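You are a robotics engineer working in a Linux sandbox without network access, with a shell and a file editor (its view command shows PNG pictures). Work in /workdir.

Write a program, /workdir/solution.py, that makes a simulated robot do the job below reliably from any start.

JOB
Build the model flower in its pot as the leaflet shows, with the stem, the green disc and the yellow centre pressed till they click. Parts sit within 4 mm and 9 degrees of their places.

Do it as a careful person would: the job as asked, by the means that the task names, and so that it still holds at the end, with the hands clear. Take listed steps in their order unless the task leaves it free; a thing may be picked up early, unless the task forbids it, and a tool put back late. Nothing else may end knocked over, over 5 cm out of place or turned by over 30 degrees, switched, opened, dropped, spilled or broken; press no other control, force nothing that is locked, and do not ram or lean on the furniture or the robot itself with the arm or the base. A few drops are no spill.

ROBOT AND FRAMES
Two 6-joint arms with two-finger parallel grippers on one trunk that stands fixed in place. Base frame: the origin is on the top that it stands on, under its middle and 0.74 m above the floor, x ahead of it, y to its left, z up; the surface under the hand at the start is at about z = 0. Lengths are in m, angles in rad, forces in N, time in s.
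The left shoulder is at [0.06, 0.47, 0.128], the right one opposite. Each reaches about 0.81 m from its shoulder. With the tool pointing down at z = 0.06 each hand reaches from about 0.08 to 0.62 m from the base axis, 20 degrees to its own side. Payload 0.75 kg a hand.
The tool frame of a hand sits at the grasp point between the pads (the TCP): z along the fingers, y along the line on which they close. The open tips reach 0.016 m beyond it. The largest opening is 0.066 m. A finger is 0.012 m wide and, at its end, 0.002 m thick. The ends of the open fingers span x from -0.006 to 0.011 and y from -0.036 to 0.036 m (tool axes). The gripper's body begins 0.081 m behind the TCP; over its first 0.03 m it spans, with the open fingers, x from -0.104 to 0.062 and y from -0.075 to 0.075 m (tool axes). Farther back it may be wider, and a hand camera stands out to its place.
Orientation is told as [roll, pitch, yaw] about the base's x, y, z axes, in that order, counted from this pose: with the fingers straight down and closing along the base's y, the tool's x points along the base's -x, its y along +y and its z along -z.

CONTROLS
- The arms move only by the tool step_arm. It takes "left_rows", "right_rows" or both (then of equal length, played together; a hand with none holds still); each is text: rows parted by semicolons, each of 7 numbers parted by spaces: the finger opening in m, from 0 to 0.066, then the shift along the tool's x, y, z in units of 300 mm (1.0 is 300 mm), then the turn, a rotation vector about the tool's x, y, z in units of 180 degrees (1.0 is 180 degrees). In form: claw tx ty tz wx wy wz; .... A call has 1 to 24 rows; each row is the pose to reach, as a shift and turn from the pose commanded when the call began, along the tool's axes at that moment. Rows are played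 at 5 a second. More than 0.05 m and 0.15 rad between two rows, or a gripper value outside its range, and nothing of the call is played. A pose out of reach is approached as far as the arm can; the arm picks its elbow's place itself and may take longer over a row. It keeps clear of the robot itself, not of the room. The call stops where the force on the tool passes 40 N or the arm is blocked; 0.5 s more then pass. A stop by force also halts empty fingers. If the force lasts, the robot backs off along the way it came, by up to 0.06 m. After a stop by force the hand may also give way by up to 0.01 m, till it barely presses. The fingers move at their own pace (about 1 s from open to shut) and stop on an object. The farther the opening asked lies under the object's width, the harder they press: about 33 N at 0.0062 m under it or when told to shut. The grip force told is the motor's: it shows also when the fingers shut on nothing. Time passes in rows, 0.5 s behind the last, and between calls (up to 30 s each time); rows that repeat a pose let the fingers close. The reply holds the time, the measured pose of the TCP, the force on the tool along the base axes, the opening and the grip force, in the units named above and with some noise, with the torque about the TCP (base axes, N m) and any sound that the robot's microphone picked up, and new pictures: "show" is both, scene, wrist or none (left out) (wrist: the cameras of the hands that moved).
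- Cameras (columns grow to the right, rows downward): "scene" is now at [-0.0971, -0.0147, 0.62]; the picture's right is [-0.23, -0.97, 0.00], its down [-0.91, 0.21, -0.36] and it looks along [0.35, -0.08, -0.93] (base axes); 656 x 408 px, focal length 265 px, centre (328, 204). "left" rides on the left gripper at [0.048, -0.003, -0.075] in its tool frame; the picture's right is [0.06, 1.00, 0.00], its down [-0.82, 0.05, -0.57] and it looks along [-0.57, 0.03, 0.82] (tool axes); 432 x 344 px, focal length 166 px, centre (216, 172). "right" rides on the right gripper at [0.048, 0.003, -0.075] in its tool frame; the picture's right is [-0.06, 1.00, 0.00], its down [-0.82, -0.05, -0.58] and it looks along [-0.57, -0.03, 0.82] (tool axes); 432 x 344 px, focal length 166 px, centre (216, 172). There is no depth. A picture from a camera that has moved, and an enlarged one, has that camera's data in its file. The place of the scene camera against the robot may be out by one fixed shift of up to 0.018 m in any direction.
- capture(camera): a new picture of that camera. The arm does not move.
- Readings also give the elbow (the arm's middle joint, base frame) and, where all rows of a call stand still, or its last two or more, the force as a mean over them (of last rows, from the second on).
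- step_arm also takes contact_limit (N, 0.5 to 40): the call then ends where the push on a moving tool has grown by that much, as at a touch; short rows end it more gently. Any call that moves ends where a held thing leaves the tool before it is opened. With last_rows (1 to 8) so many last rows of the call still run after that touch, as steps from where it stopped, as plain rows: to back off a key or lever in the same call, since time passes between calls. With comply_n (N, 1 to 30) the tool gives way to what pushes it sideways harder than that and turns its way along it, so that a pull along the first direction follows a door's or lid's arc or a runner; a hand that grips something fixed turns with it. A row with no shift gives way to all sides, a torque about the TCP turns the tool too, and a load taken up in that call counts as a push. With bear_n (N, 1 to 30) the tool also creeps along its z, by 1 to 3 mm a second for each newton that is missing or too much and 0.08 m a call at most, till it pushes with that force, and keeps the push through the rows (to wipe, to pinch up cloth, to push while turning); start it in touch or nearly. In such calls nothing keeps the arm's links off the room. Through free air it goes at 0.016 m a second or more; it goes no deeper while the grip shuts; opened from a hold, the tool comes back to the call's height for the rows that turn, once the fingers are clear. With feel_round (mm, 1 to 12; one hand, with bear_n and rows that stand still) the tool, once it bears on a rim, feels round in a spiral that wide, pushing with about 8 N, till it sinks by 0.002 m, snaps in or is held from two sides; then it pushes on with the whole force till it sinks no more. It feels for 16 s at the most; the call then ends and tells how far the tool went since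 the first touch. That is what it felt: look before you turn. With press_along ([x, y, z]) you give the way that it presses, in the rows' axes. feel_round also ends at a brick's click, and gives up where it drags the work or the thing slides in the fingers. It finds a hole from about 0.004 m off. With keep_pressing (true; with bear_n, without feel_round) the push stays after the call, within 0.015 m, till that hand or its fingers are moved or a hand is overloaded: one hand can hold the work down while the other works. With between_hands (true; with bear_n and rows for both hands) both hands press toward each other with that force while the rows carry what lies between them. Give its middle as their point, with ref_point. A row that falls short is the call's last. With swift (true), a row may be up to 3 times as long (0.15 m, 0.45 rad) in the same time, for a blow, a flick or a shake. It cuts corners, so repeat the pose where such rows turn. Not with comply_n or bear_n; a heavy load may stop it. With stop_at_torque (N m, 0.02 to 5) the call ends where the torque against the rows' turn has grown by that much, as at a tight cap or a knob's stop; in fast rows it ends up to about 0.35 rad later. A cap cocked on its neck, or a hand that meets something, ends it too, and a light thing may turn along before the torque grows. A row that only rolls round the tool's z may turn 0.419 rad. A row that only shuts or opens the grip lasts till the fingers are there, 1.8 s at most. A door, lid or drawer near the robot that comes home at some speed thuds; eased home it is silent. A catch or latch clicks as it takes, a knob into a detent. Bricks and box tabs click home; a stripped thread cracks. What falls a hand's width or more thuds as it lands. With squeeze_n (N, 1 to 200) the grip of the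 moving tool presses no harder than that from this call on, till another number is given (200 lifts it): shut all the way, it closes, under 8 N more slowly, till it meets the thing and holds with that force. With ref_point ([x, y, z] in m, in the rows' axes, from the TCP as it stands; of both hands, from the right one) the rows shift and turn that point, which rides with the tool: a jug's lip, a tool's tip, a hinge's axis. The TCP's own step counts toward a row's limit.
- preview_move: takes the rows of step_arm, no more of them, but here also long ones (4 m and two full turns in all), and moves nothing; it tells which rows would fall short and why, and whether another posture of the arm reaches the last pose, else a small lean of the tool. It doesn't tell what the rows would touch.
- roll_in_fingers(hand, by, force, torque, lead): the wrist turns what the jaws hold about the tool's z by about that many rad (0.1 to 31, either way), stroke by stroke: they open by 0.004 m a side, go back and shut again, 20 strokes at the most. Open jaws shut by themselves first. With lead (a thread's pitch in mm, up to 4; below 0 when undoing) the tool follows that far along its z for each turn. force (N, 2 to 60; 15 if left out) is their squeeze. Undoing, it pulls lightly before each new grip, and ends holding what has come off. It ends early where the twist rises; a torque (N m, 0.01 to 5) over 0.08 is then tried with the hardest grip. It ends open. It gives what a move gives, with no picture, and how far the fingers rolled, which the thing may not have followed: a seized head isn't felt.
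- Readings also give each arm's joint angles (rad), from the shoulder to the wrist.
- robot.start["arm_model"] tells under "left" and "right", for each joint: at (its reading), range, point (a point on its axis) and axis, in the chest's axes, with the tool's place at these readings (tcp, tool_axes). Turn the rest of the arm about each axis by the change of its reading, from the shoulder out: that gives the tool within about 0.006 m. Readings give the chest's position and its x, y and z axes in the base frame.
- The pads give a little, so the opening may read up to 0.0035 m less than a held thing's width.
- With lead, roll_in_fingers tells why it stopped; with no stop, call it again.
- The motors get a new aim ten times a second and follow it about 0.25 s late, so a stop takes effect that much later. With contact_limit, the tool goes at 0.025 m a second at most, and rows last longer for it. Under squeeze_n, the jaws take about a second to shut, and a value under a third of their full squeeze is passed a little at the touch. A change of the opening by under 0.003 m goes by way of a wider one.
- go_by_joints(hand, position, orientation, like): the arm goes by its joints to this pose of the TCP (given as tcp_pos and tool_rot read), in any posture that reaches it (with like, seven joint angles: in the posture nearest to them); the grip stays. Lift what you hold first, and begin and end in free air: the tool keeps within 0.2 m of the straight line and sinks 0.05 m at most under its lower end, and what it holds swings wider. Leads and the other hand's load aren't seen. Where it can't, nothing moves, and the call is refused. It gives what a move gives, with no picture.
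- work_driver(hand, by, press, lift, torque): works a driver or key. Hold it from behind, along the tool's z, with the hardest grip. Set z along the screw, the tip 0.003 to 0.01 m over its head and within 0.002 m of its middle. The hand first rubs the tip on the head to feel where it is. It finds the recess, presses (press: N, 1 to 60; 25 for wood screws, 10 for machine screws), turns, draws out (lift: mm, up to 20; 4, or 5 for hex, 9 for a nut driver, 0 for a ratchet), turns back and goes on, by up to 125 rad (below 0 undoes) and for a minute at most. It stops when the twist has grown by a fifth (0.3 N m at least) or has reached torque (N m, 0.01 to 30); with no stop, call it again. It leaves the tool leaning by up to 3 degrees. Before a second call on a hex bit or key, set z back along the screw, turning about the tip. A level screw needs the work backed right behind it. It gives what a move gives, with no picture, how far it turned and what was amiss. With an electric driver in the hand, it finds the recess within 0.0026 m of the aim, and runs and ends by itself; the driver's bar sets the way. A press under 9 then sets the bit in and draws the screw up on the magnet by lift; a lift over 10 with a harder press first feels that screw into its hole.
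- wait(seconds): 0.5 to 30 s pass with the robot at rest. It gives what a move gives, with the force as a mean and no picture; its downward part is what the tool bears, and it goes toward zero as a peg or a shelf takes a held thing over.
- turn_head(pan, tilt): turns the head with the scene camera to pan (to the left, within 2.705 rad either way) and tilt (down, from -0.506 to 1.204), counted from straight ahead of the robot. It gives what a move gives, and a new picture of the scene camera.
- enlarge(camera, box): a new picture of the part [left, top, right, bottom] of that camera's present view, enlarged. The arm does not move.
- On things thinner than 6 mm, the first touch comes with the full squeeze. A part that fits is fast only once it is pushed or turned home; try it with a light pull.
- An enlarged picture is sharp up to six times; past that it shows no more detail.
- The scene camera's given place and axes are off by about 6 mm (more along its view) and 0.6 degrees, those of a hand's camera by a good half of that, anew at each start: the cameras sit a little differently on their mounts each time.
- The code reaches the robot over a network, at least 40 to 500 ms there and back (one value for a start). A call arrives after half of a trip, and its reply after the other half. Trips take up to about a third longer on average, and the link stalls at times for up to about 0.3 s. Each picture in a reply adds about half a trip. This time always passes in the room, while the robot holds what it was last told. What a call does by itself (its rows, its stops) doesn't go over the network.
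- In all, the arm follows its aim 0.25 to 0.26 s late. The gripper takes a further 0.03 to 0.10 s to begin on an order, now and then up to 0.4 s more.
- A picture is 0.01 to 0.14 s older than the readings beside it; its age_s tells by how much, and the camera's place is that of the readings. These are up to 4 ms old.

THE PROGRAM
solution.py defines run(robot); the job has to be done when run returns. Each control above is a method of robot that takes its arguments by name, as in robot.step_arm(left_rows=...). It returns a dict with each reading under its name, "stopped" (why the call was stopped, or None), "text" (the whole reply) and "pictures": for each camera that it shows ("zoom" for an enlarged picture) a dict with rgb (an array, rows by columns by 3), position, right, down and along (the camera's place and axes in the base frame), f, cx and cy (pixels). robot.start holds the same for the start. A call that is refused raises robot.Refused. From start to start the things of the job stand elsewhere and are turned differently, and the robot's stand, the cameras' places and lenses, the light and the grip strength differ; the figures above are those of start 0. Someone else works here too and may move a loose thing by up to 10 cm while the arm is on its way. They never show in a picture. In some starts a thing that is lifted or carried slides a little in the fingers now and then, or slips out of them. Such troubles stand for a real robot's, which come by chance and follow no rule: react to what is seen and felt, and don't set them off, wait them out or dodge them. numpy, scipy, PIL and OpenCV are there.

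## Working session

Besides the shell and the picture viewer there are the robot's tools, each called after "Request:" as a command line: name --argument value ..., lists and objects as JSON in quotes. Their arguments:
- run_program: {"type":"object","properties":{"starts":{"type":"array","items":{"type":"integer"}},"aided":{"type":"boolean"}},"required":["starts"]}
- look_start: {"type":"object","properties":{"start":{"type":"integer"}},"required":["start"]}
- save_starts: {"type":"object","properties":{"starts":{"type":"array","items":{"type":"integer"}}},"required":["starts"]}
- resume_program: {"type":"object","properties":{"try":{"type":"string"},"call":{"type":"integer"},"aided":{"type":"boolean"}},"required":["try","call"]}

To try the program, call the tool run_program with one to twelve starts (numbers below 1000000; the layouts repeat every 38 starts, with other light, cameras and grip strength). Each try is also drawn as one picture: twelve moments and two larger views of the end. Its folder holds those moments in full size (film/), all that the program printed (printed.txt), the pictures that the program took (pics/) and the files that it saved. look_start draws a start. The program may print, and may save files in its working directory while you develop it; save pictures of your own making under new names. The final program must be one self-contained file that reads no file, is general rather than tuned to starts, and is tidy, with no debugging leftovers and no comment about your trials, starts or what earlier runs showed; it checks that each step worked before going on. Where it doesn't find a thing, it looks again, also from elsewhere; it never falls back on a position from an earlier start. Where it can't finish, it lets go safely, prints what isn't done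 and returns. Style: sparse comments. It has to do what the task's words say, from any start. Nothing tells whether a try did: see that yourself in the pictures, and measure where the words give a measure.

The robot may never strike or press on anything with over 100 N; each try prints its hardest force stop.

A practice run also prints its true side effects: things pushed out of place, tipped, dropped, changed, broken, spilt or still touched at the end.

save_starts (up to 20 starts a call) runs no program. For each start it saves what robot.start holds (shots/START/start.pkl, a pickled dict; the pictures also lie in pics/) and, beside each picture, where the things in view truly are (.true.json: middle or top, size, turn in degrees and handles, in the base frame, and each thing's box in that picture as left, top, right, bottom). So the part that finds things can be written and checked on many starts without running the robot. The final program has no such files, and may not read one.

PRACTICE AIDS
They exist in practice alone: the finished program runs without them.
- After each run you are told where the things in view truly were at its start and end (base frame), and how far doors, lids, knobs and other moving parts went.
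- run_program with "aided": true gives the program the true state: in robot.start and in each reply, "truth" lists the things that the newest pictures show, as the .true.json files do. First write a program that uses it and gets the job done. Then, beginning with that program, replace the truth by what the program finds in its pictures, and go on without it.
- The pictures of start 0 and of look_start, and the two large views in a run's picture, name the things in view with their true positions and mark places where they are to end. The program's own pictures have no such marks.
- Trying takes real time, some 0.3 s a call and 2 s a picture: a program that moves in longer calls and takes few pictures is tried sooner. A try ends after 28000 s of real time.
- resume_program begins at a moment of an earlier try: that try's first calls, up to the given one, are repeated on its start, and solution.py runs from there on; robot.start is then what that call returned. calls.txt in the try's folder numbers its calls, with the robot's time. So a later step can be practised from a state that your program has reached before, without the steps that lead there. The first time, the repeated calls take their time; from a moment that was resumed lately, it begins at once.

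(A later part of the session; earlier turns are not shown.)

```bash
cd /workdir && ls . src tools exp tmp runs && cat src/a_kin.py src/b_shape.py
```

```text
.:
exp
pics
runs
shots
solution.py
src
start0
tmp
tools

exp:
base.py
e1.py
e2.py
e3.py
e4.py

runs:
002_start1
004_start0
005_start0
006_start0
007_start6
008_start0
008_start36

src:
a_kin.py
b_shape.py
d_vision.py

tmp:
a.png
allt.pkl
b.png
k.py
m1.py
m2.py
m3.py

tools:
builders.py
lib.py
mont.py
rect.py
"""Builds the model flower: stem, leaves, disc, petals and centre, each steered in by camera."""
import itertools

import cv2
import numpy as np
from scipy.spatial import ConvexHull
from scipy.spatial.transform import Rotation

MM, DEG = 1e-3, np.pi / 180
EX, EY, EZ = np.eye(3)
HANDS = ('left', 'right')
SIDE = {'left': 1, 'right': -1}
OTHER = {'left': 'right', 'right': 'left'}


# ---------------------------------------------------------------- poses

def norm(v):
    return float(np.linalg.norm(v))


def unit(v):
    v = np.asarray(v, float)
    return v / (np.linalg.norm(v, axis=-1, keepdims=True) + 1e-12)


def wrap(a):
    return (a + np.pi) % (2 * np.pi) - np.pi


def rot(v):
    return cv2.Rodrigues(np.asarray(v, float))[0]


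def rotvec(R):
    return Rotation.from_matrix(R[:3, :3]).as_rotvec()


def pose(R=None, p=None):
    T = np.eye(4)
    if R is not None:
        T[:3, :3] = R
    if p is not None:
        T[:3, 3] = p
    return T


def shift(x=0.0, y=0.0, z=0.0):
    return pose(p=(x, y, z))


def turn(axis, angle):
    return pose(rot(np.asarray(axis) * angle))


def inv(T):
    return pose(T[:3, :3].T, -T[:3, :3].T @ T[:3, 3])


def apply(T, P):
    return np.asarray(P) @ T[:3, :3].T + T[:3, 3]


def blend(A, B, s):
    R = A[:3, :3] @ rot(s * rotvec(A[:3, :3].T @ B[:3, :3]))
    return pose(R, A[:3, 3] + s * (B[:3, 3] - A[:3, 3]))


def gap(A, B):
    return norm(A[:3, 3] - B[:3, 3]), norm(rotvec(A[:3, :3].T @ B[:3, :3]))


def tilt_of(T):
    return float(np.arccos(np.clip(T[2, 2], -1, 1)))


def yaw_of(T):
    return float(np.arctan2(T[1, 0], T[0, 0]))


def upright(p, yaw):
    return pose(rot(EZ * yaw), p)


# ---------------------------------------------------------------- arm kinematics

UPPER, CRANK, FORE, WRIST = 0.3, 0.0595, 0.3, 0.1998
Q_LOW = np.array([-3.054, -1.815, 0.035, -3.054, -1.832, -3.054])
Q_HIGH = np.array([3.054, 1.221, 3.106, 3.054, 2.199, 3.054])


def shoulder(hand):
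    return np.array([0.06, 0.47 * SIDE[hand], 0.128])


def chain(hand, q):
    """Tool pose, elbow and wrist for six joint angles."""
    R = rot(EZ * q[0]) @ rot(EY * q[1])
    elbow = shoulder(hand) + R @ [CRANK, 0, UPPER]
    R = R @ rot(EY * q[2])
    wrist = elbow + R[:, 2] * FORE
    R = R @ rot(EZ * q[3]) @ rot(EY * q[4]) @ rot(EZ * q[5])
    return pose(R, wrist + R[:, 2] * WRIST), elbow, wrist


def fk(hand, q):
    return chain(hand, q)[0]


def ik(hand, T, near=None, margin=0.03):
    """Elbow-up joint angles for a tool pose, or None."""
    w = T[:3, 3] - T[:3, 2] * WRIST - shoulder(hand)
    r, upper = np.hypot(w[0], w[1]), np.hypot(UPPER, CRANK)
    c = (w @ w - upper ** 2 - FORE ** 2) / (2 * upper * FORE)
    if abs(c) > 1 - margin or r < 0.05:
        return None
    bend, crank = np.arccos(c), np.arctan2(CRANK, UPPER)
    q0 = np.arctan2(w[1], w[0])
    q1 = np.arctan2(r, w[2]) - np.arctan2(FORE * np.sin(bend), upper + FORE * c) - crank
    q2 = bend + crank
    M = (rot(EZ * q0) @ rot(EY * (q1 + q2))).T @ T[:3, :3]
    q3, q4 = np.arctan2(M[1, 2], M[0, 2]), np.arccos(np.clip(M[2, 2], -1, 1))
    q5 = np.arctan2(M[2, 1], -M[2, 0])
    options = [np.array([q0, q1, q2, q3, q4, q5])]
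    if near is not None:
        options.append(np.array([q0, q1, q2, wrap(q3 + np.pi), -q4, wrap(q5 + np.pi)]))
        options.sort(key=lambda q: abs(q[3] - near[3]) + abs(q[4] - near[4]))
    q = options[0]
    return q if np.all(q > Q_LOW + margin) and np.all(q < Q_HIGH - margin) else None


DOWN = np.diag([-1.0, 1.0, -1.0])


def read_pose(reply, hand):
    R = Rotation.from_euler('xyz', reply[hand + '_tool_rot']).as_matrix() @ DOWN
    return pose(R, reply[hand + '_tcp_pos'])


def jacobian(hand, q):
    T = fk(hand, q)
    moved = [fk(hand, q + d) for d in np.eye(6) * 1e-5]
    return np.array([np.r_[U[:3, 3] - T[:3, 3], rotvec(U[:3, :3] @ T[:3, :3].T)] for U in moved]).T / 1e-5


def read_joints(reply, hand):
    """Joint angles, sharpened by the finer reading of the tool's pose."""
    s = -SIDE[hand]
    q = np.array(reply[hand + '_joint angles'])[[0, 1, 3, 4, 5, 6]] * [s, 1, 1, s, 1, s]
    T, U = fk(hand, q), read_pose(reply, hand)
    weight = np.array([5, 5, 5, 0.5, 0.5, 0.5])
    J = jacobian(hand, q) * weight[:, None]
    error = np.r_[U[:3, 3] - T[:3, 3], rotvec(U[:3, :3] @ T[:3, :3].T)] * weight
    return q + np.linalg.solve(J.T @ J + np.eye(6), J.T @ error)


# ---------------------------------------------------------------- shapes (sizes in mm)

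class Shape:
    """A union of convex pieces, with its colour and the outlines of its holes."""

    def __init__(self, pieces, tint=None, holes=()):
        self.pieces = [np.asarray(p, float) * MM for p in pieces]
        self.holes = [np.asarray(h, float) * MM for h in holes]
        self.tint = tint
        self.points = np.vstack(self.pieces)
        self.middle = (self.points.min(0) + self.points.max(0)) / 2
        self.radius = np.linalg.norm(self.points - self.middle, axis=1).max()
        planes = [np.unique(ConvexHull(p).equations.round(6), axis=0) for p in self.pieces]
        self.planes = np.vstack(planes).astype(np.float32)
        self.starts = np.cumsum([0] + [len(p) for p in planes[:-1]])

    def distance(self, P):
        """Lower bound of each point's distance; negative inside."""
        d = self.planes[:, :3] @ P.T.astype(np.float32) + self.planes[:, 3:]
        return np.min([part.max(0) for part in np.split(d, self.starts[1:])], axis=0)

    def hides(self, eye, P, grow=0.0, first=0):
        """Which of the points P lie behind the shape, seen from eye."""
        slope = self.planes[:, :3] @ (P - eye).T
        slope[np.abs(slope) < 1e-12] = 1e-12
        t = (grow - self.planes[:, :3] @ eye - self.planes[:, 3])[:, None] / slope
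        enter = np.maximum.reduceat(np.where(slope < 0, t, 0), self.starts)
        leave = np.minimum.reduceat(np.where(slope > 0, t, 1), self.starts)
        return (enter < np.minimum(leave, 1))[first:].any(0)

    def cloud(self, step):
        """Points on the surface, about step apart."""
        found = []
        for piece in self.pieces:
            for tri in piece[ConvexHull(piece).simplices]:
                n = int(2 * np.linalg.norm(tri - np.roll(tri, 1, 0), axis=1).max() / step) + 1
                i, j = np.triu_indices(n + 1)
                found.append(np.c_[i, j - i, n - j] / n @ tri)
        P = np.vstack([self.points] + found)
        P = P[self.distance(P) > -0.2 * MM]
        P = P[np.unique(np.round(P / step), axis=0, return_index=True)[1]]
        corners = np.unique(np.round(self.points / step * 3), axis=0, return_index=True)[1]
        return np.unique(np.vstack([P, self.points[corners]]), axis=0)


def box(x0, x1, y0, y1, z0, z1, bevel=0.0):
    P = np.array(list(itertools.product((x0, x1), (y0, y1), (z0, z1))), float)
    if not bevel:
        return P
    inward = np.sign(P.mean(0) - P) * bevel
    return np.vstack([P + inward * (1 - e) for e in np.eye(3)])


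def ring(r, z, n=48):
    a = np.arange(n) * 2 * np.pi / n
    return np.c_[r * np.cos(a), r * np.sin(a), np.full(n, z)]


def lathe(*profile, n=48):
    return np.vstack([ring(r, z, n) for r, z in profile])


def slot(x, length, width, z, angle=0.0):
    a, b = length / 2, width / 2
    return apply(turn(EZ, angle), [(x + a, b, z), (x - a, b, z), (x - a, -b, z), (x + a, -b, z)])


def blade(stations, thick):
    """Pieces between stations (x, z, half width) of the upper face."""
    cuts = [[(x - dx, s * w, z - dz) for s in (-1, 1) for dx, dz in ((0, 0), thick)]
            for x, z, w in stations]
    return [a + b for a, b in zip(cuts, cuts[1:])]
```

```bash
cd /workdir && cat src/d_vision.py
```

```text
# ---------------------------------------------------------------- pictures

def ramp(x, lo, hi):
    return np.clip((x - lo) / (hi - lo), 0, 1)


def camera_pose(picture):
    u, _, vt = np.linalg.svd(np.c_[picture['right'], picture['down'], picture['along']])
    return pose(u @ vt, picture['position'])


class Node:
    """A pose relative to a parent, with a shape if it can be seen."""

    def __init__(self, T=None, parent=None, shape=None):
        self.T = np.eye(4) if T is None else T.copy()
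        self.parent, self.shape = parent, shape

    @property
    def world(self):
        return self.T.copy() if self.parent is None else self.parent.world @ self.T

    @property
    def middle(self):
        return apply(self.world, self.shape.middle)

    def put(self, world):
        self.T = world.copy() if self.parent is None else inv(self.parent.world) @ world

    def attach(self, parent):
        world, self.parent = self.world, parent
        self.put(world)

    def follows(self, node):
        return self is node or (self.parent is not None and self.parent.follows(node))


class View:
    """A picture and the node of the camera that took it."""

    def __init__(self, picture, eye):
        self.eye = eye
        self.rgb = np.asarray(picture['rgb'], np.float32)
        self.h, self.w = self.rgb.shape[:2]
        self.f, self.c = picture['f'], np.array([picture['cx'], picture['cy']]) - 0.5
        self.maps = {}

    def pixels(self, P):
        return self.f * P[..., :2] / np.maximum(P[..., 2:], 1e-3) + self.c

    def project(self, world):
        return self.pixels(apply(inv(self.eye.world), world))

    def seen(self, node):
        return inv(self.eye.world) @ node.world

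    def scale(self, node):
        return self.f / max(apply(self.seen(node), node.shape.middle)[2], 0.03)

    def on_plane(self, uv, z):
        C = self.eye.world
        uv = (np.asarray(uv, float) - self.c) / self.f
        ray = np.concatenate([uv, np.ones_like(uv[..., :1])], -1) @ C[:3, :3].T
        return C[:3, 3] + ray * (z - C[2, 3]) / np.minimum(ray[..., 2:], -1e-3)

    def inside(self, uv, margin=0):
        return np.all((uv >= margin) & (uv <= np.array([self.w, self.h]) - 1 - margin), axis=-1)

    def sample(self, image, uv):
        uv = uv.astype(np.float32)
        return cv2.remap(image, uv[..., 0], uv[..., 1], cv2.INTER_LINEAR, borderMode=cv2.BORDER_REPLICATE)

    def tint(self, name):
        """How much each pixel has the named colour, from 0 to 1."""
        if name not in self.maps:
            r, g, b = cv2.split(cv2.GaussianBlur(self.rgb, (0, 0), 0.7))
            red, blue = np.log((r + 6) / (g + 6)), np.log((b + 6) / (g + 6))
            self.maps[name] = TINTS[name](red, blue, np.maximum(r, g)).astype(np.float32)
        return self.maps[name]

    def hollows(self, size):
        """How much darker each pixel is than its surroundings, from 0 to 1."""
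        size = 4 * int(size / 4) + 5
        if size not in self.maps:
            grey = cv2.GaussianBlur(self.rgb[..., :2].mean(2), (0, 0), 0.7)
            around = cv2.morphologyEx(grey, cv2.MORPH_CLOSE, np.ones((size, size), np.uint8))
            self.maps[size] = ramp((grey + 2) / (around + 2), 0.84, 0.6).astype(np.float32)
        return self.maps[size]

    def hulls(self, node):
        T = self.seen(node)
        for piece in node.shape.pieces:
            P = apply(T, piece)
            if P[:, 2].max() > 0.01:
                uv = np.clip(self.pixels(P), -2e4, 2e4)
                order = cv2.convexHull(uv.astype(np.float32), returnPoints=False)[:, 0]
                yield piece[order], uv[order]

    def mask(self, nodes):
        image = np.zeros((self.h, self.w), np.uint8)
        for node in nodes:
            for _, uv in self.hulls(node):
                cv2.fillConvexPoly(image, np.round(uv * 16).astype(np.int32), 1, cv2.LINE_8, 4)
        return image


TINTS = {
    'pink': lambda r, b, v: ramp(r + b, 0.11 - 0.07 * ramp(v, 190, 250), 0.24 - 0.14 * ramp(v, 190, 250))
    * ramp(b + 0.27 * r, -0.11, -0.04) * ramp(v, 25, 45),
    'green': lambda r, b, v: ramp(-r - b, 0.42 - 0.12 * ramp(v, 220, 255), 0.66 - 0.2 * ramp(v, 220, 255))
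    * ramp(-r, 0.02, 0.1),
    'yellow': lambda r, b, v: ramp(-b - 1.4 * r, 0.2, 0.42) * ramp(r, -0.08, -0.02) * ramp(-b, 0.33, 0.5),
    'clay': lambda r, b, v: ramp(r - b, 0.6, 0.8) * ramp(-b - 0.3 * r, 0, 0.08) * ramp(-b - 1.4 * r, 0.2, 0),
    'grey': lambda r, b, v: ramp(np.abs(r + b), 0.16, 0.08) * ramp(np.abs(r - b - 0.12), 0.4, 0.3),
    'black': lambda r, b, v: ramp(v, 120, 80) * ramp(np.abs(r + b), 0.25, 0.15),
}


def hidden(eye, P, blockers, grow=0.0):
    """Which world points cannot be seen from eye."""
    out = np.zeros(len(P), bool)
    length = np.linalg.norm(P - eye, axis=1)
    ray = (P - eye) / length[:, None]
    for node in blockers:
        T = node.world
        to = apply(T, node.shape.middle) - eye
        along = np.clip(ray @ to, 0, length)
        near = ~out & (np.linalg.norm(to - ray * along[:, None], axis=1) < node.shape.radius + grow)
        if near.any():
            out[near] = node.shape.hides(apply(inv(T), eye), apply(inv(T), P[near]), grow)
    return out


# ---------------------------------------------------------------- fitting shapes to pictures

def along_loops(loops, spacing):
    """Evenly spread points on closed outlines, with outward normals in the picture."""
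    A = np.vstack([P for P, _ in loops])
    B = np.vstack([np.roll(P, -1, 0) for P, _ in loops])
    d = np.vstack([(np.roll(uv, -1, 0) - uv) * np.sign(cv2.contourArea(uv.astype(np.float32), True))
                   for _, uv in loops])
    length = np.minimum(np.linalg.norm(d, axis=1), 900)
    ends = np.cumsum(length)
    s = np.arange(spacing / 2, ends[-1], spacing)
    i = np.searchsorted(ends, s)
    return B[i] + (A[i] - B[i]) * ((ends[i] - s) / length[i])[:, None], unit(d[i, ::-1] * [1, -1])


def trace(view, tint, uv, normal, reach):
    """Offset along each normal to where the tint ends, and how clear that edge is."""
    side = 3 if reach < 12 else 5
    steps = np.arange(-reach - side, reach + side) + 0.5
    profile = view.sample(tint, uv[:, None] + normal[:, None] * steps[:, None])
    total = np.cumsum(np.pad(profile, ((0, 0), (1, 0))), 1)
    drop = (2 * total[:, side:-side] - total[:, :-2 * side] - total[:, 2 * side:]) / side
    offsets = np.arange(-reach, reach + 1)
    best = np.argmax(drop * (1 - 0.35 * np.abs(offsets) / reach), 1)
    clear, offset = drop[np.arange(len(uv)), best], offsets[best].astype(float)
    if reach < 12:
        for half in (2.5, 2.0):
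            fine = np.linspace(-half, half, 9)
            rgb = view.sample(view.rgb, uv[:, None] + normal[:, None] * (offset[:, None] + fine)[..., None])
            change = rgb[:, -1] - rgb[:, 0]
            slope = np.maximum(np.einsum('nkc,nc->nk', np.diff(rgb, axis=1), change), 0) ** 2 + 1e-6
            offset += slope @ (fine[1:] + fine[:-1]) / 2 / slope.sum(1)
    return offset, ramp(clear, 0.15, 0.5)


class Sight:
    """The edges of one shape in one picture."""

    def __init__(self, view, node, blockers=(), grow=0.6 * MM):
        self.view, self.node, self.grow = view, node, grow
        self.blockers = [b for b in blockers if b is not node]
        self.sets = []

    def outlines(self, spacing):
        view, shape, T = self.view, self.node.shape, self.view.seen(self.node)
        hulls = list(view.hulls(self.node))
        if not hulls:
            return
        P, normal = along_loops(hulls, spacing)
        uv = view.pixels(apply(T, P))
        keep = view.inside(uv, 4)
        out = np.round(uv[keep] + 1.8 * normal[keep]).astype(int)
        keep[keep] = view.mask([self.node])[out[:, 1], out[:, 0]] == 0
        yield P[keep], normal[keep], view.tint(shape.tint)
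        eye = inv(T)[:3, 3]
        holes = [h for h in shape.holes if unit(np.cross(h[1] - h[0], h[2] - h[1])) @ unit(eye - h[0]) > 0.2]
        if holes:
            P, normal = along_loops([(h, view.pixels(apply(T, h))) for h in holes], spacing * 0.6)
            keep = view.inside(view.pixels(apply(T, P)), 4) & ~shape.hides(eye, P, -0.1 * MM, 1)
            corners = np.vstack([h for h in holes if len(h) == 4] + [np.ones(3)])
            keep &= np.linalg.norm(P[:, None] - corners, axis=2).min(1) > 0.8 * MM
            yield P[keep], normal[keep], view.hollows(15 * MM * view.scale(self.node))

    def measure(self, reach):
        view, self.sets = self.view, []
        for P, normal, tint in self.outlines(3.5 if reach < 8 else 6):
            keep = ~hidden(view.eye.world[:3, 3], apply(self.node.world, P), self.blockers, self.grow)
            if keep.sum() > 2:
                P, normal = P[keep], normal[keep]
                uv = view.pixels(apply(view.seen(self.node), P))
                offset, clear = trace(view, tint, uv, normal, reach)
                self.sets.append((P, normal, uv + normal * offset[:, None], clear))

    def errors(self):
        T = self.view.seen(self.node)
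        return [((self.view.pixels(apply(T, P)) - edge) * normal).sum(1) for P, normal, edge, _ in self.sets]

    def matches(self, tolerance=1.2):
        """For the silhouette and the holes: how well each point lies on an edge."""
        return [(s[3] > 0.3) / (1 + (e / tolerance) ** 4) for s, e in zip(self.sets, self.errors())]

    def score(self, tolerance=1.2):
        found = np.concatenate(self.matches(tolerance) + [np.zeros(3)])
        return float(found.mean())


def step_of(T0, T):
    D = inv(T0) @ T
    return np.r_[D[:3, 3], rotvec(D)]


def slack(mm, deg):
    """A prior's weight matrix from standard deviations along and about the node's own axes."""
    return np.diag(1 / np.r_[np.ones(3) * mm * MM, np.ones(3) * deg * DEG])


def fit(sights, free, reaches=(10, 6, 4, 3), prior=None):
    """Move the free nodes (node: prior weights) until the shapes lie on the edges."""
    nodes = list(free)
    prior = {node: (prior or {}).get(node, node.T).copy() for node in nodes}
    size = 6 * len(nodes)
    for reach in reaches:
        for sight in sights:
            sight.measure(reach)
        for soft in (0.6 * reach, 0.35 * reach, 0.22 * reach):
            H, g = np.zeros((size, size)), np.zeros(size)
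            for k, node in enumerate(nodes):
                part, W = slice(6 * k, 6 * k + 6), free[node].T @ free[node]
                H[part, part] += W
                g[part] += W @ step_of(prior[node], node.T)
            for sight in sights:
                C = sight.view.eye.world
                for (P, normal, _, clear), error in zip(sight.sets, sight.errors()):
                    X = apply(sight.node.world, P)
                    c = apply(inv(C), X)
                    pull = np.c_[normal, -(normal * c[:, :2]).sum(1) / c[:, 2]] * sight.view.f / c[:, 2:]
                    pull = pull @ C[:3, :3].T
                    J = np.zeros((len(P), size))
                    for k, node in enumerate(nodes):
                        sign = sight.node.follows(node) - sight.view.eye.follows(node)
                        if sign:
                            N = node.world
                            J[:, 6 * k:6 * k + 3] = sign * pull @ N[:3, :3]
                            J[:, 6 * k + 3:6 * k + 6] = sign * np.cross(X - N[:3, 3], pull) @ N[:3, :3]
                    w = clear / (1 + (error / soft) ** 2) ** 2 / (0.3 * reach) ** 2
                    # All edges of a set may be off by one common fraction of a pixel.
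                    common, total = w @ J, w.sum() + 1 / 0.3 ** 2
                    H += (J.T * w) @ J - np.outer(common, common) / total
                    g += (J.T * w) @ error - common * (w @ error) / total
            step = -np.linalg.solve(H, g) if size else g
            for node, d in zip(nodes, step.reshape(-1, 6)):
                d = d / max(1, norm(d[3:]) / 0.25)
                node.T = node.T @ pose(rot(d[3:]), d[:3])
    return np.linalg.inv(H)


def best_shift(view, nodes, blockers, reach):
    """The sideways shift in the world, up to reach, that best lays the nodes on their colours."""
    k = 3
    scale = view.scale(nodes[0])
    pad = int(min(reach * scale, 200) / k) + 1

    def small(image):
        return cv2.resize(image.astype(np.float32), (view.w // k, view.h // k), interpolation=cv2.INTER_AREA)

    known = 1 - small(view.mask(blockers))
    total = 0
    for tint in {node.shape.tint for node in nodes}:
        mask = small(view.mask([node for node in nodes if node.shape.tint == tint]))
        stamp = 2 * mask - cv2.dilate(mask, np.ones((9, 9), np.uint8))
        image = np.pad((small(view.tint(tint)) - 0.4) * known, pad)
        total = total + cv2.matchTemplate(image, stamp, cv2.TM_CCORR)
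    far = np.hypot(*np.mgrid[-pad:pad + 1, -pad:pad + 1]) / pad
    v, u = np.unravel_index(np.argmax(total - (0.15 * np.abs(total).max() + 1e-3) * far ** 2), total.shape)
    return view.eye.world[:3, :2] @ [u - pad, v - pad] * k / scale
```

```bash
cd /workdir && cat tools/lib.py tools/builders.py exp/base.py exp/e4.py
```

```text
import glob,pickle,json,sys,time,os
for _f in sorted(glob.glob('/workdir/src/*.py')): exec(compile(open(_f).read(),_f,'exec'))
np.set_printoptions(precision=3,suppress=True,linewidth=170)
def pics(run):
    L=pickle.load(open(f'/workdir/runs/{run}/log.pkl','rb'))
    return [(l[1],list(l[3]['pictures'].values())[0],l[5],l) for l in L if l[3].get('pictures')]
def loadpic(f):
    p=json.load(open(f[:-4]+'.json')); p['rgb']=cv2.imread(f)[...,::-1].copy(); return p
def save(f,im): cv2.imwrite(f,im[...,::-1])
def draw(view,sights,s=2,text=''):
    im=cv2.resize(np.clip(view.rgb,0,255).astype('u1'),None,fx=s,fy=s,interpolation=cv2.INTER_CUBIC)
    for si in sights:
        if si.view is not view: continue
        for (P,n,e,c),m in zip(si.sets,si.matches()):
            uv=view.pixels(apply(view.seen(si.node),P))
            for a,b in zip(uv,m):
                cv2.circle(im,tuple(np.round(((a+0.5)*s-0.5)*16).astype(int)),int(7*s),(0,60,255) if b>0.5 else (255,0,0),-1,cv2.LINE_AA,4)
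    if text:
        cv2.putText(im,text,(3,14),0,0.45,(0,0,0),3);cv2.putText(im,text,(3,14),0,0.45,(255,255,0),1)
    return im
def tile(ims,cols,f='/workdir/tmp/a.png'):
    h=max(i.shape[0] for i in ims);w=max(i.shape[1] for i in ims);rows=(len(ims)+cols-1)//cols
    M=np.zeros((rows*h,cols*w,3),'u1')
    for k,i in enumerate(ims): M[k//cols*h:k//cols*h+i.shape[0],k%cols*w:k%cols*w+i.shape[1]]=i
    save(f,M)
def fit_shape(build,p,sig,sights,free,iters=8,reg=None,reach=(6,4)):
    """Bundle: shape params p (dict name->value; sig name->prior sd) and the nodes in free."""
    names=[n for n in sig]; p0=dict(p); prior={n:n.T.copy() for n in free}; nodes=list(free)
    for it in range(iters):
        sh=build(p)
        for s in sights: s.node.shape=sh
        fit(sights,free,reach if it<iters-3 else (4,3),prior)
        # tie points to shape edges
        allv=lambda sh:np.vstack(sh.pieces+sh.holes)
        V=allv(sh); dV=[(allv(build({**p,n:p[n]+0.01}))-V)/0.01 for n in names]
        rows=[];rs=[]
        for s in sights:
            loops=[P for P,_ in s.view.hulls(s.node)]+sh.holes
            A=np.vstack(loops);B=np.vstack([np.roll(P,-1,0) for P in loops])
            ia=np.linalg.norm(A[:,None]-V,axis=2).argmin(1);ib=np.linalg.norm(B[:,None]-V,axis=2).argmin(1)
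            C=s.view.eye.world;N0=s.node.world
            for (P,nm,e,c),err in zip(s.sets,s.errors()):
                t=np.clip(((P[:,None]-A)*(B-A)).sum(2)/(((B-A)**2).sum(1)+1e-15),0,1)
                k=np.linalg.norm(A+t[...,None]*(B-A)-P[:,None],axis=2).argmin(1);t=t[np.arange(len(P)),k][:,None]
                Xw=apply(N0,P);cc=apply(inv(C),Xw)
                pull=(np.c_[nm,-(nm*cc[:,:2]).sum(1)/cc[:,2]]*s.view.f/cc[:,2:])@C[:3,:3].T
                J=np.zeros((len(P),len(names)+6*len(nodes)))
                for j,d in enumerate(dV): J[:,j]=((pull@N0[:3,:3])*(d[ia[k]]*(1-t)+d[ib[k]]*t)).sum(1)
                for j,n in enumerate(nodes):
                    sg=s.node.follows(n)-s.view.eye.follows(n)
                    if sg: N=n.world;J[:,len(names)+6*j:len(names)+6*j+6]=sg*np.c_[pull@N[:3,:3],np.cross(Xw-N[:3,3],pull)@N[:3,:3]]
                w=np.sqrt(c)/(1+(err/(3 if it<iters-3 else 1.2))**2)/0.7
                rows.append(J*w[:,None]);rs.append(err*w)
        M=len(names)+6*len(nodes)
        for j,n in enumerate(names):
            r=np.zeros((1,M));r[0,j]=1/sig[n];rows.append(r);rs.append([(p[n]-p0[n])/sig[n]])
        for j,n in enumerate(nodes):
            r=np.zeros((6,M));r[:,len(names)+6*j:len(names)+6*j+6]=free[n];rows.append(r);rs.append(free[n]@step_of(prior[n],n.T))
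        if reg:
            r0=reg(p);r=np.zeros((len(r0),M))
            for j,n in enumerate(names): r[:,j]=(reg({**p,n:p[n]+0.01})-r0)/0.01
            rows.append(r);rs.append(r0)
        J=np.vstack(rows);r=np.concatenate(rs);cov=np.linalg.inv(J.T@J);d=-cov@J.T@r
        for j,n in enumerate(names): p[n]+=d[j]
        for j,n in enumerate(nodes): e=d[len(names)+6*j:][:6];n.T=n.T@pose(rot(e[3:]),e[:3])
    sh=build(p)
    for s in sights: s.node.shape=sh
    fit(sights,free,(3,),prior)
    print(' '.join('%s=%.2f(%.2f)'%(n,p[n],np.sqrt(cov[j,j])) for j,n in enumerate(names)))
    print('scores',[round(s.score(),2) for s in sights],'med err',[round(float(np.median(np.abs(np.concatenate(s.errors())))),2) for s in sights])
    return p
def ps(T): return '%s %s'%((T[:3,3]*1e3).round(1),Rotation.from_matrix(T[:3,:3]).as_euler('xyz',degrees=True).round(1))
def start(P,sh,T0,yaws=(0,),sl=(20,10)):
    S=[];free={}
    for q in P:
        v=View(q,Node(camera_pose(q))); best=None
        for y in yaws:
            n=Node(T0@turn(EZ,y*DEG),shape=sh); n.T[:3,3]+=best_shift(v,[n],[],0.03); s=Sight(v,n)
            fit([s],{n:slack(sl[0],sl[1]/2)},(20,12,8,5,4))
            if best is None or s.score()>best.score(): best=s
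        S.append(best);free[best.node]=slack(*sl)
    return S,free
def crop(s,S=None,k=1.1,text=''):
    im=draw(s.view,S or [s],k);c=int(s.view.project(s.node.middle)[0]*k);w=int(432*k);x=np.clip(c-w//2,0,im.shape[1]-w);im=im[:,x:x+w].copy()
    cv2.putText(im,text,(3,14),0,0.45,(0,0,0),3);cv2.putText(im,text,(3,14),0,0.45,(255,255,0),1);return im
def disc(p): return Shape([lathe((p['R']-p['bv'],0),(p['R'],-p['bv']),(p['R'],-p['t']+p['bv']),(p['R']-p['bv'],-p['t'])),lathe((p['pr'],0),(p['pr'],p['ph']-1),(p['pr']-1,p['ph']),n=20),lathe((p['hr'],-p['t']),(p['hr2'],-p['hh']),n=24)],'green',[slot(p['sr'],p['sl'],p['sw'],0,k*np.pi/4) for k in range(8)]+[slot(0,p['so'],p['so'],-p['hh'])[::-1]])
pd=dict(R=29,bv=0.6,t=12,pr=4.5,ph=10,sr=21,sl=8,sw=5.6,hr=10,hr2=10,hh=28,so=9)
def pot(p): return Shape([lathe((p['R']-p['bv'],66),(p['R'],66-p['bv']),(p['R'],p['zr'])),lathe((p['r1'],p['zr']),(p['r0'],0))],'clay',[slot(0,p['h'],p['h'],p['zs'])]+[slot(p['sr'],p['sl'],p['sw'],p['zs'],a) for a in (0,np.pi)])
pp=dict(R=49,bv=0.7,zr=51,r1=46,r0=38,h=11,zs=64,sr=28,sl=11,sw=7)
def petal(p):
    a=p['ang']*DEG
    return Shape([box(-p['a'],p['a'],-p['b'],p['b'],-p['L'],0.5,0.3),box(p['x0'],p['x1'],-p['w'],p['w'],0,p['h'],0.4)]+blade([(p['xe']-(1-i/12)*p['len']*np.cos(a),p['ze']-(1-i/12)*p['len']*np.sin(a),p['w%d'%i]) for i in range(13)],(-p['t']*np.sin(a),p['t']*np.cos(a))),'pink')
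pe=dict(a=3.5,b=2.3,L=10,x0=-4,x1=8.4,w=4.75,h=4,t=3,ang=11,len=57,xe=63.5,ze=14.5)
for i,w in enumerate([4.3,4.3,6,8.2,10.2,11.7,12.8,13.4,13.2,12.2,10.3,7,0.3]): pe['w%d'%i]=w
SS=np.array([0,0.05,0.11,0.18,0.26,0.34,0.42,0.5,0.58,0.67,0.78,0.89,1])
def leaf(p):
    a=p['ang']*DEG
    return Shape([box(-p['a'],p['a'],-p['b'],p['b'],-p['L'],0.5,0.5),box(-p['x1'],p['x1'],-p['w'],p['w'],0,p['h'],p['bv'])]+blade([(4+s*p['len']*np.cos(a),p['z0']+s*p['len']*np.sin(a),p['w%d'%i]) for i,s in enumerate(SS)],(-p['t']*np.sin(a),p['t']*np.cos(a))),'green')
pl=dict(a=5,b=3,L=15,x1=7,w=5,h=16,bv=1,t=2.5,ang=40,len=86,z0=15)
for i,w in enumerate([4,5,8,11,14,16,17,17,16,14,11,6,0.3]): pl['w%d'%i]=w
def stem(p): return Shape([lathe((8-p['bv'],0),(8,p['bv']),(8,p['H']-p['bv']),(8-p['bv'],p['H']),n=32),box(-p['a'],p['a'],-p['a'],p['a'],-p['L'],1,p['tb']),box(-p['c'],p['c'],-p['c'],p['c'],p['H']-1,134-p['L'],p['tb'])],'green')
pst=dict(bv=0.5,H=104,a=5,L=16,c=4,tb=0.6)
def centre(p): return Shape([lathe((22.4,p['z0']),(23,p['z0']+0.6),(23,p['z1']-0.8),(22,p['z1']),(15,p['z2']),(8,p['z3']),(1,22)),lathe((p['hr'],0),(p['hr'],p['z0']+1),n=24)],'yellow',[ring(p['so'],0,16)[::-1]])
pc=dict(z0=5,z1=17,z2=19.5,z3=21.3,hr=10,so=5)

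import pickle, time
np.set_printoptions(precision=4,suppress=True,linewidth=170)
def cam_pose(p):
    R=np.c_[p['right'],p['down'],p['along']]
    u,_,vt=np.linalg.svd(R)
    return pose(u@vt,p['position'])
class X:
    def __init__(s,robot):
        s.r=robot; s.last=robot.start; s.log=[]
        s.cmd={h:read_pose(s.last,h) for h in HANDS}
        s.grip={h:0.066 for h in HANDS}
        s.mount={h:inv(s.cmd[h])@cam_pose(s.last['pictures'][h]) for h in HANDS}
    def call(s,name,tag='',**k):
        r=getattr(s.r,name)(**k)
        if 'left_tcp_pos' in r: s.last=r
        s.log.append((name,tag,k,{a:b for a,b in r.items()},{h:s.cmd[h].copy() for h in HANDS},{h:s.T(h) for h in HANDS}))
        if r['stopped']: print('STOP',r['stopped'])
        return r
    def T(s,h): return read_pose(s.last,h)
    def goj(s,h,T,tag=''):
        s.cmd[h]=T
        return s.call('go_by_joints',tag,hand=h,position=list(T[:3,3]),orientation=list(Rotation.from_matrix(T[:3,:3]@DOWN).as_euler('xyz')))
    def rows(s,h,Ts,tag='',**k):
        out=[]
        for T in Ts:
            D=inv(s.cmd[h])@T
            out.append(' '.join('%.6f'%v for v in [s.grip[h],*(D[:3,3]/0.3),*(rotvec(D)/np.pi)]))
        s.cmd[h]=Ts[-1]
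        return s.call('step_arm',tag,**{h+'_rows':'; '.join(out)},**k)
    def line(s,h,T,v=0.04,hold=1,tag='',**k):
        d,a=gap(s.cmd[h],T); n=int(max(d/v,a/0.14))+1
        Ts=[blend(s.cmd[h],T,(i+1)/n) for i in range(n)]+[T]*hold
        while Ts:
            r=s.rows(h,Ts[:24],tag,**k); Ts=Ts[24:]
        return r
    def jmove(s,h,T,hold=1,tag=''):
        q0=ik(h,s.cmd[h],margin=0); q1=ik(h,T)
        n=2
        while True:
            Ts=[fk(h,q0+(q1-q0)*i/n) for i in range(n+1)]
            g=np.array([gap(a,b) for a,b in zip(Ts,Ts[1:])]).max(0)
            if g[0]<0.045 and g[1]<0.14: break
            n+=1
        Ts=Ts[1:]+[T]*hold
        while Ts:
            r=s.rows(h,Ts[:24],tag); Ts=Ts[24:]
        return r
    def view_pose(s,h,P,az,el,d,up=15*DEG):
        # camera at azimuth az from P, P appears 'up' above the picture centre
        e=np.array([np.cos(az)*np.cos(el),np.sin(az)*np.cos(el),np.sin(el)])
        z=-e; x=np.array([np.sin(az),-np.cos(az),0]); y=np.cross(z,x)
        C=pose(np.c_[x,y,z],np.array(P)+d*e)@turn(EX,-up)
        return C@inv(s.mount[h])
    def zoom(s,cam,P,rad,tag='',C=None,f=166.1,W=432,H=344):
        if C is None: C=s.T(cam)@s.mount[cam]
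        c=apply(inv(C),P); u=W/2+f*c[0]/c[2]; v=H/2+f*c[1]/c[2]; hh=f*rad/c[2]; w=hh*W/H
        u=np.clip(u,w,W-w); v=np.clip(v,hh,H-hh)
        return s.call('enlarge',tag,camera=cam,box=[int(u-w),int(v-hh),int(u+w),int(v+hh)])
    def save(s):
        pickle.dump(s.log,open('log.pkl','wb'))
def run(robot):
    x=X(robot); t0=time.time(); h='right'
    D=[o for o in robot.start['truth'] if 'disc' in o['name']][0]; P=np.array(D['centre'])+[0,0,0.009]
    rng=np.random.default_rng(0)
    d0=np.array([3.3,19,8,3,4,3])*1e-3
    Q=lambda:read_joints(x.last,h)
    try:
        x.goj('left',pose(DOWN,[0.3,0.4,0.25]))
        x.goj('right',pose(DOWN,[0.3,-0.4,0.25]))
        for h,p,pit in (('left',[0.3,0.4,0.1],0),('left',[0.2,0.0,0.2],0),('left',[0.25,-0.1,0.2],45),('left',[0.3,0.4,0.25],0),('right',[0.3,-0.4,0.1],0),('right',[0.3,-0.2,0.1],0),('right',[0.3,-0.05,0.2],0),('right',[0.2,0.05,0.2],80)):
            T=pose(rot(EX*-SIDE[h]*pit*DEG)@DOWN,p); q0=ik(h,T); x.jmove(h,fk(h,q0+4*d0))
            x.rows(h,[fk(h,q0+k*d0) for k in (2,0,0,0)]); a=q0-Q()
            x.rows(h,[fk(h,q0+k*d0) for k in (-2,-4,-4,-4,-2,0,0,0)]); b=q0-Q()
            print(h,q0.round(2),'c',((a+b)*500).round(1),'d',((b-a)*500).round(1))
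        h='right'
        T0=pose(DOWN,P)@shift(-0.01,0,-0.05); q0=ik(h,T0)
        x.jmove(h,T0@shift(0,0,-0.08));x.jmove(h,fk(h,q0-3*d0))
        x.rows(h,[fk(h,q0+k*d0) for k in (-2,0,0,0)]); up=q0-Q(); x.zoom(h,P,0.05,'d')
        x.rows(h,[fk(h,q0+k*d0) for k in (-2,-3,-3,-3)]); dn=q0-3*d0-Q(); x.zoom(h,P,0.05,'d')
        print(up*1e3,dn*1e3)
        tg=[np.zeros(3)]*3+[v for v in rng.normal(size=(7,3))*1.5 for _ in range(2)]+[np.array([0,0,-z]) for z in (0,0,2,4,8,14,0)]
        for t in tg:
            T=shift(*(t*MM))@T0; q=ik(h,T); s=np.clip((q-Q())/0.0004,-1,1)
            c,d=(up+dn)/2,(up-dn)/2
            x.rows(h,[fk(h,q+c+s*d)]*4+[fk(h,q+c)])
            e=q-Q(); up+=0.7*e*(s>0.5); dn+=0.7*e*(s<-0.5)
            print(t.round(1),'err',((x.T(h)[:3,3]-T[:3,3])*1e3).round(1),(e*1e3).round(1),s.round(0))
            x.zoom(h,P,0.05,'d')
        print(up*1e3,dn*1e3)
        print(' '*1500)
        print('time',time.time()-t0)
    finally: x.save()
```

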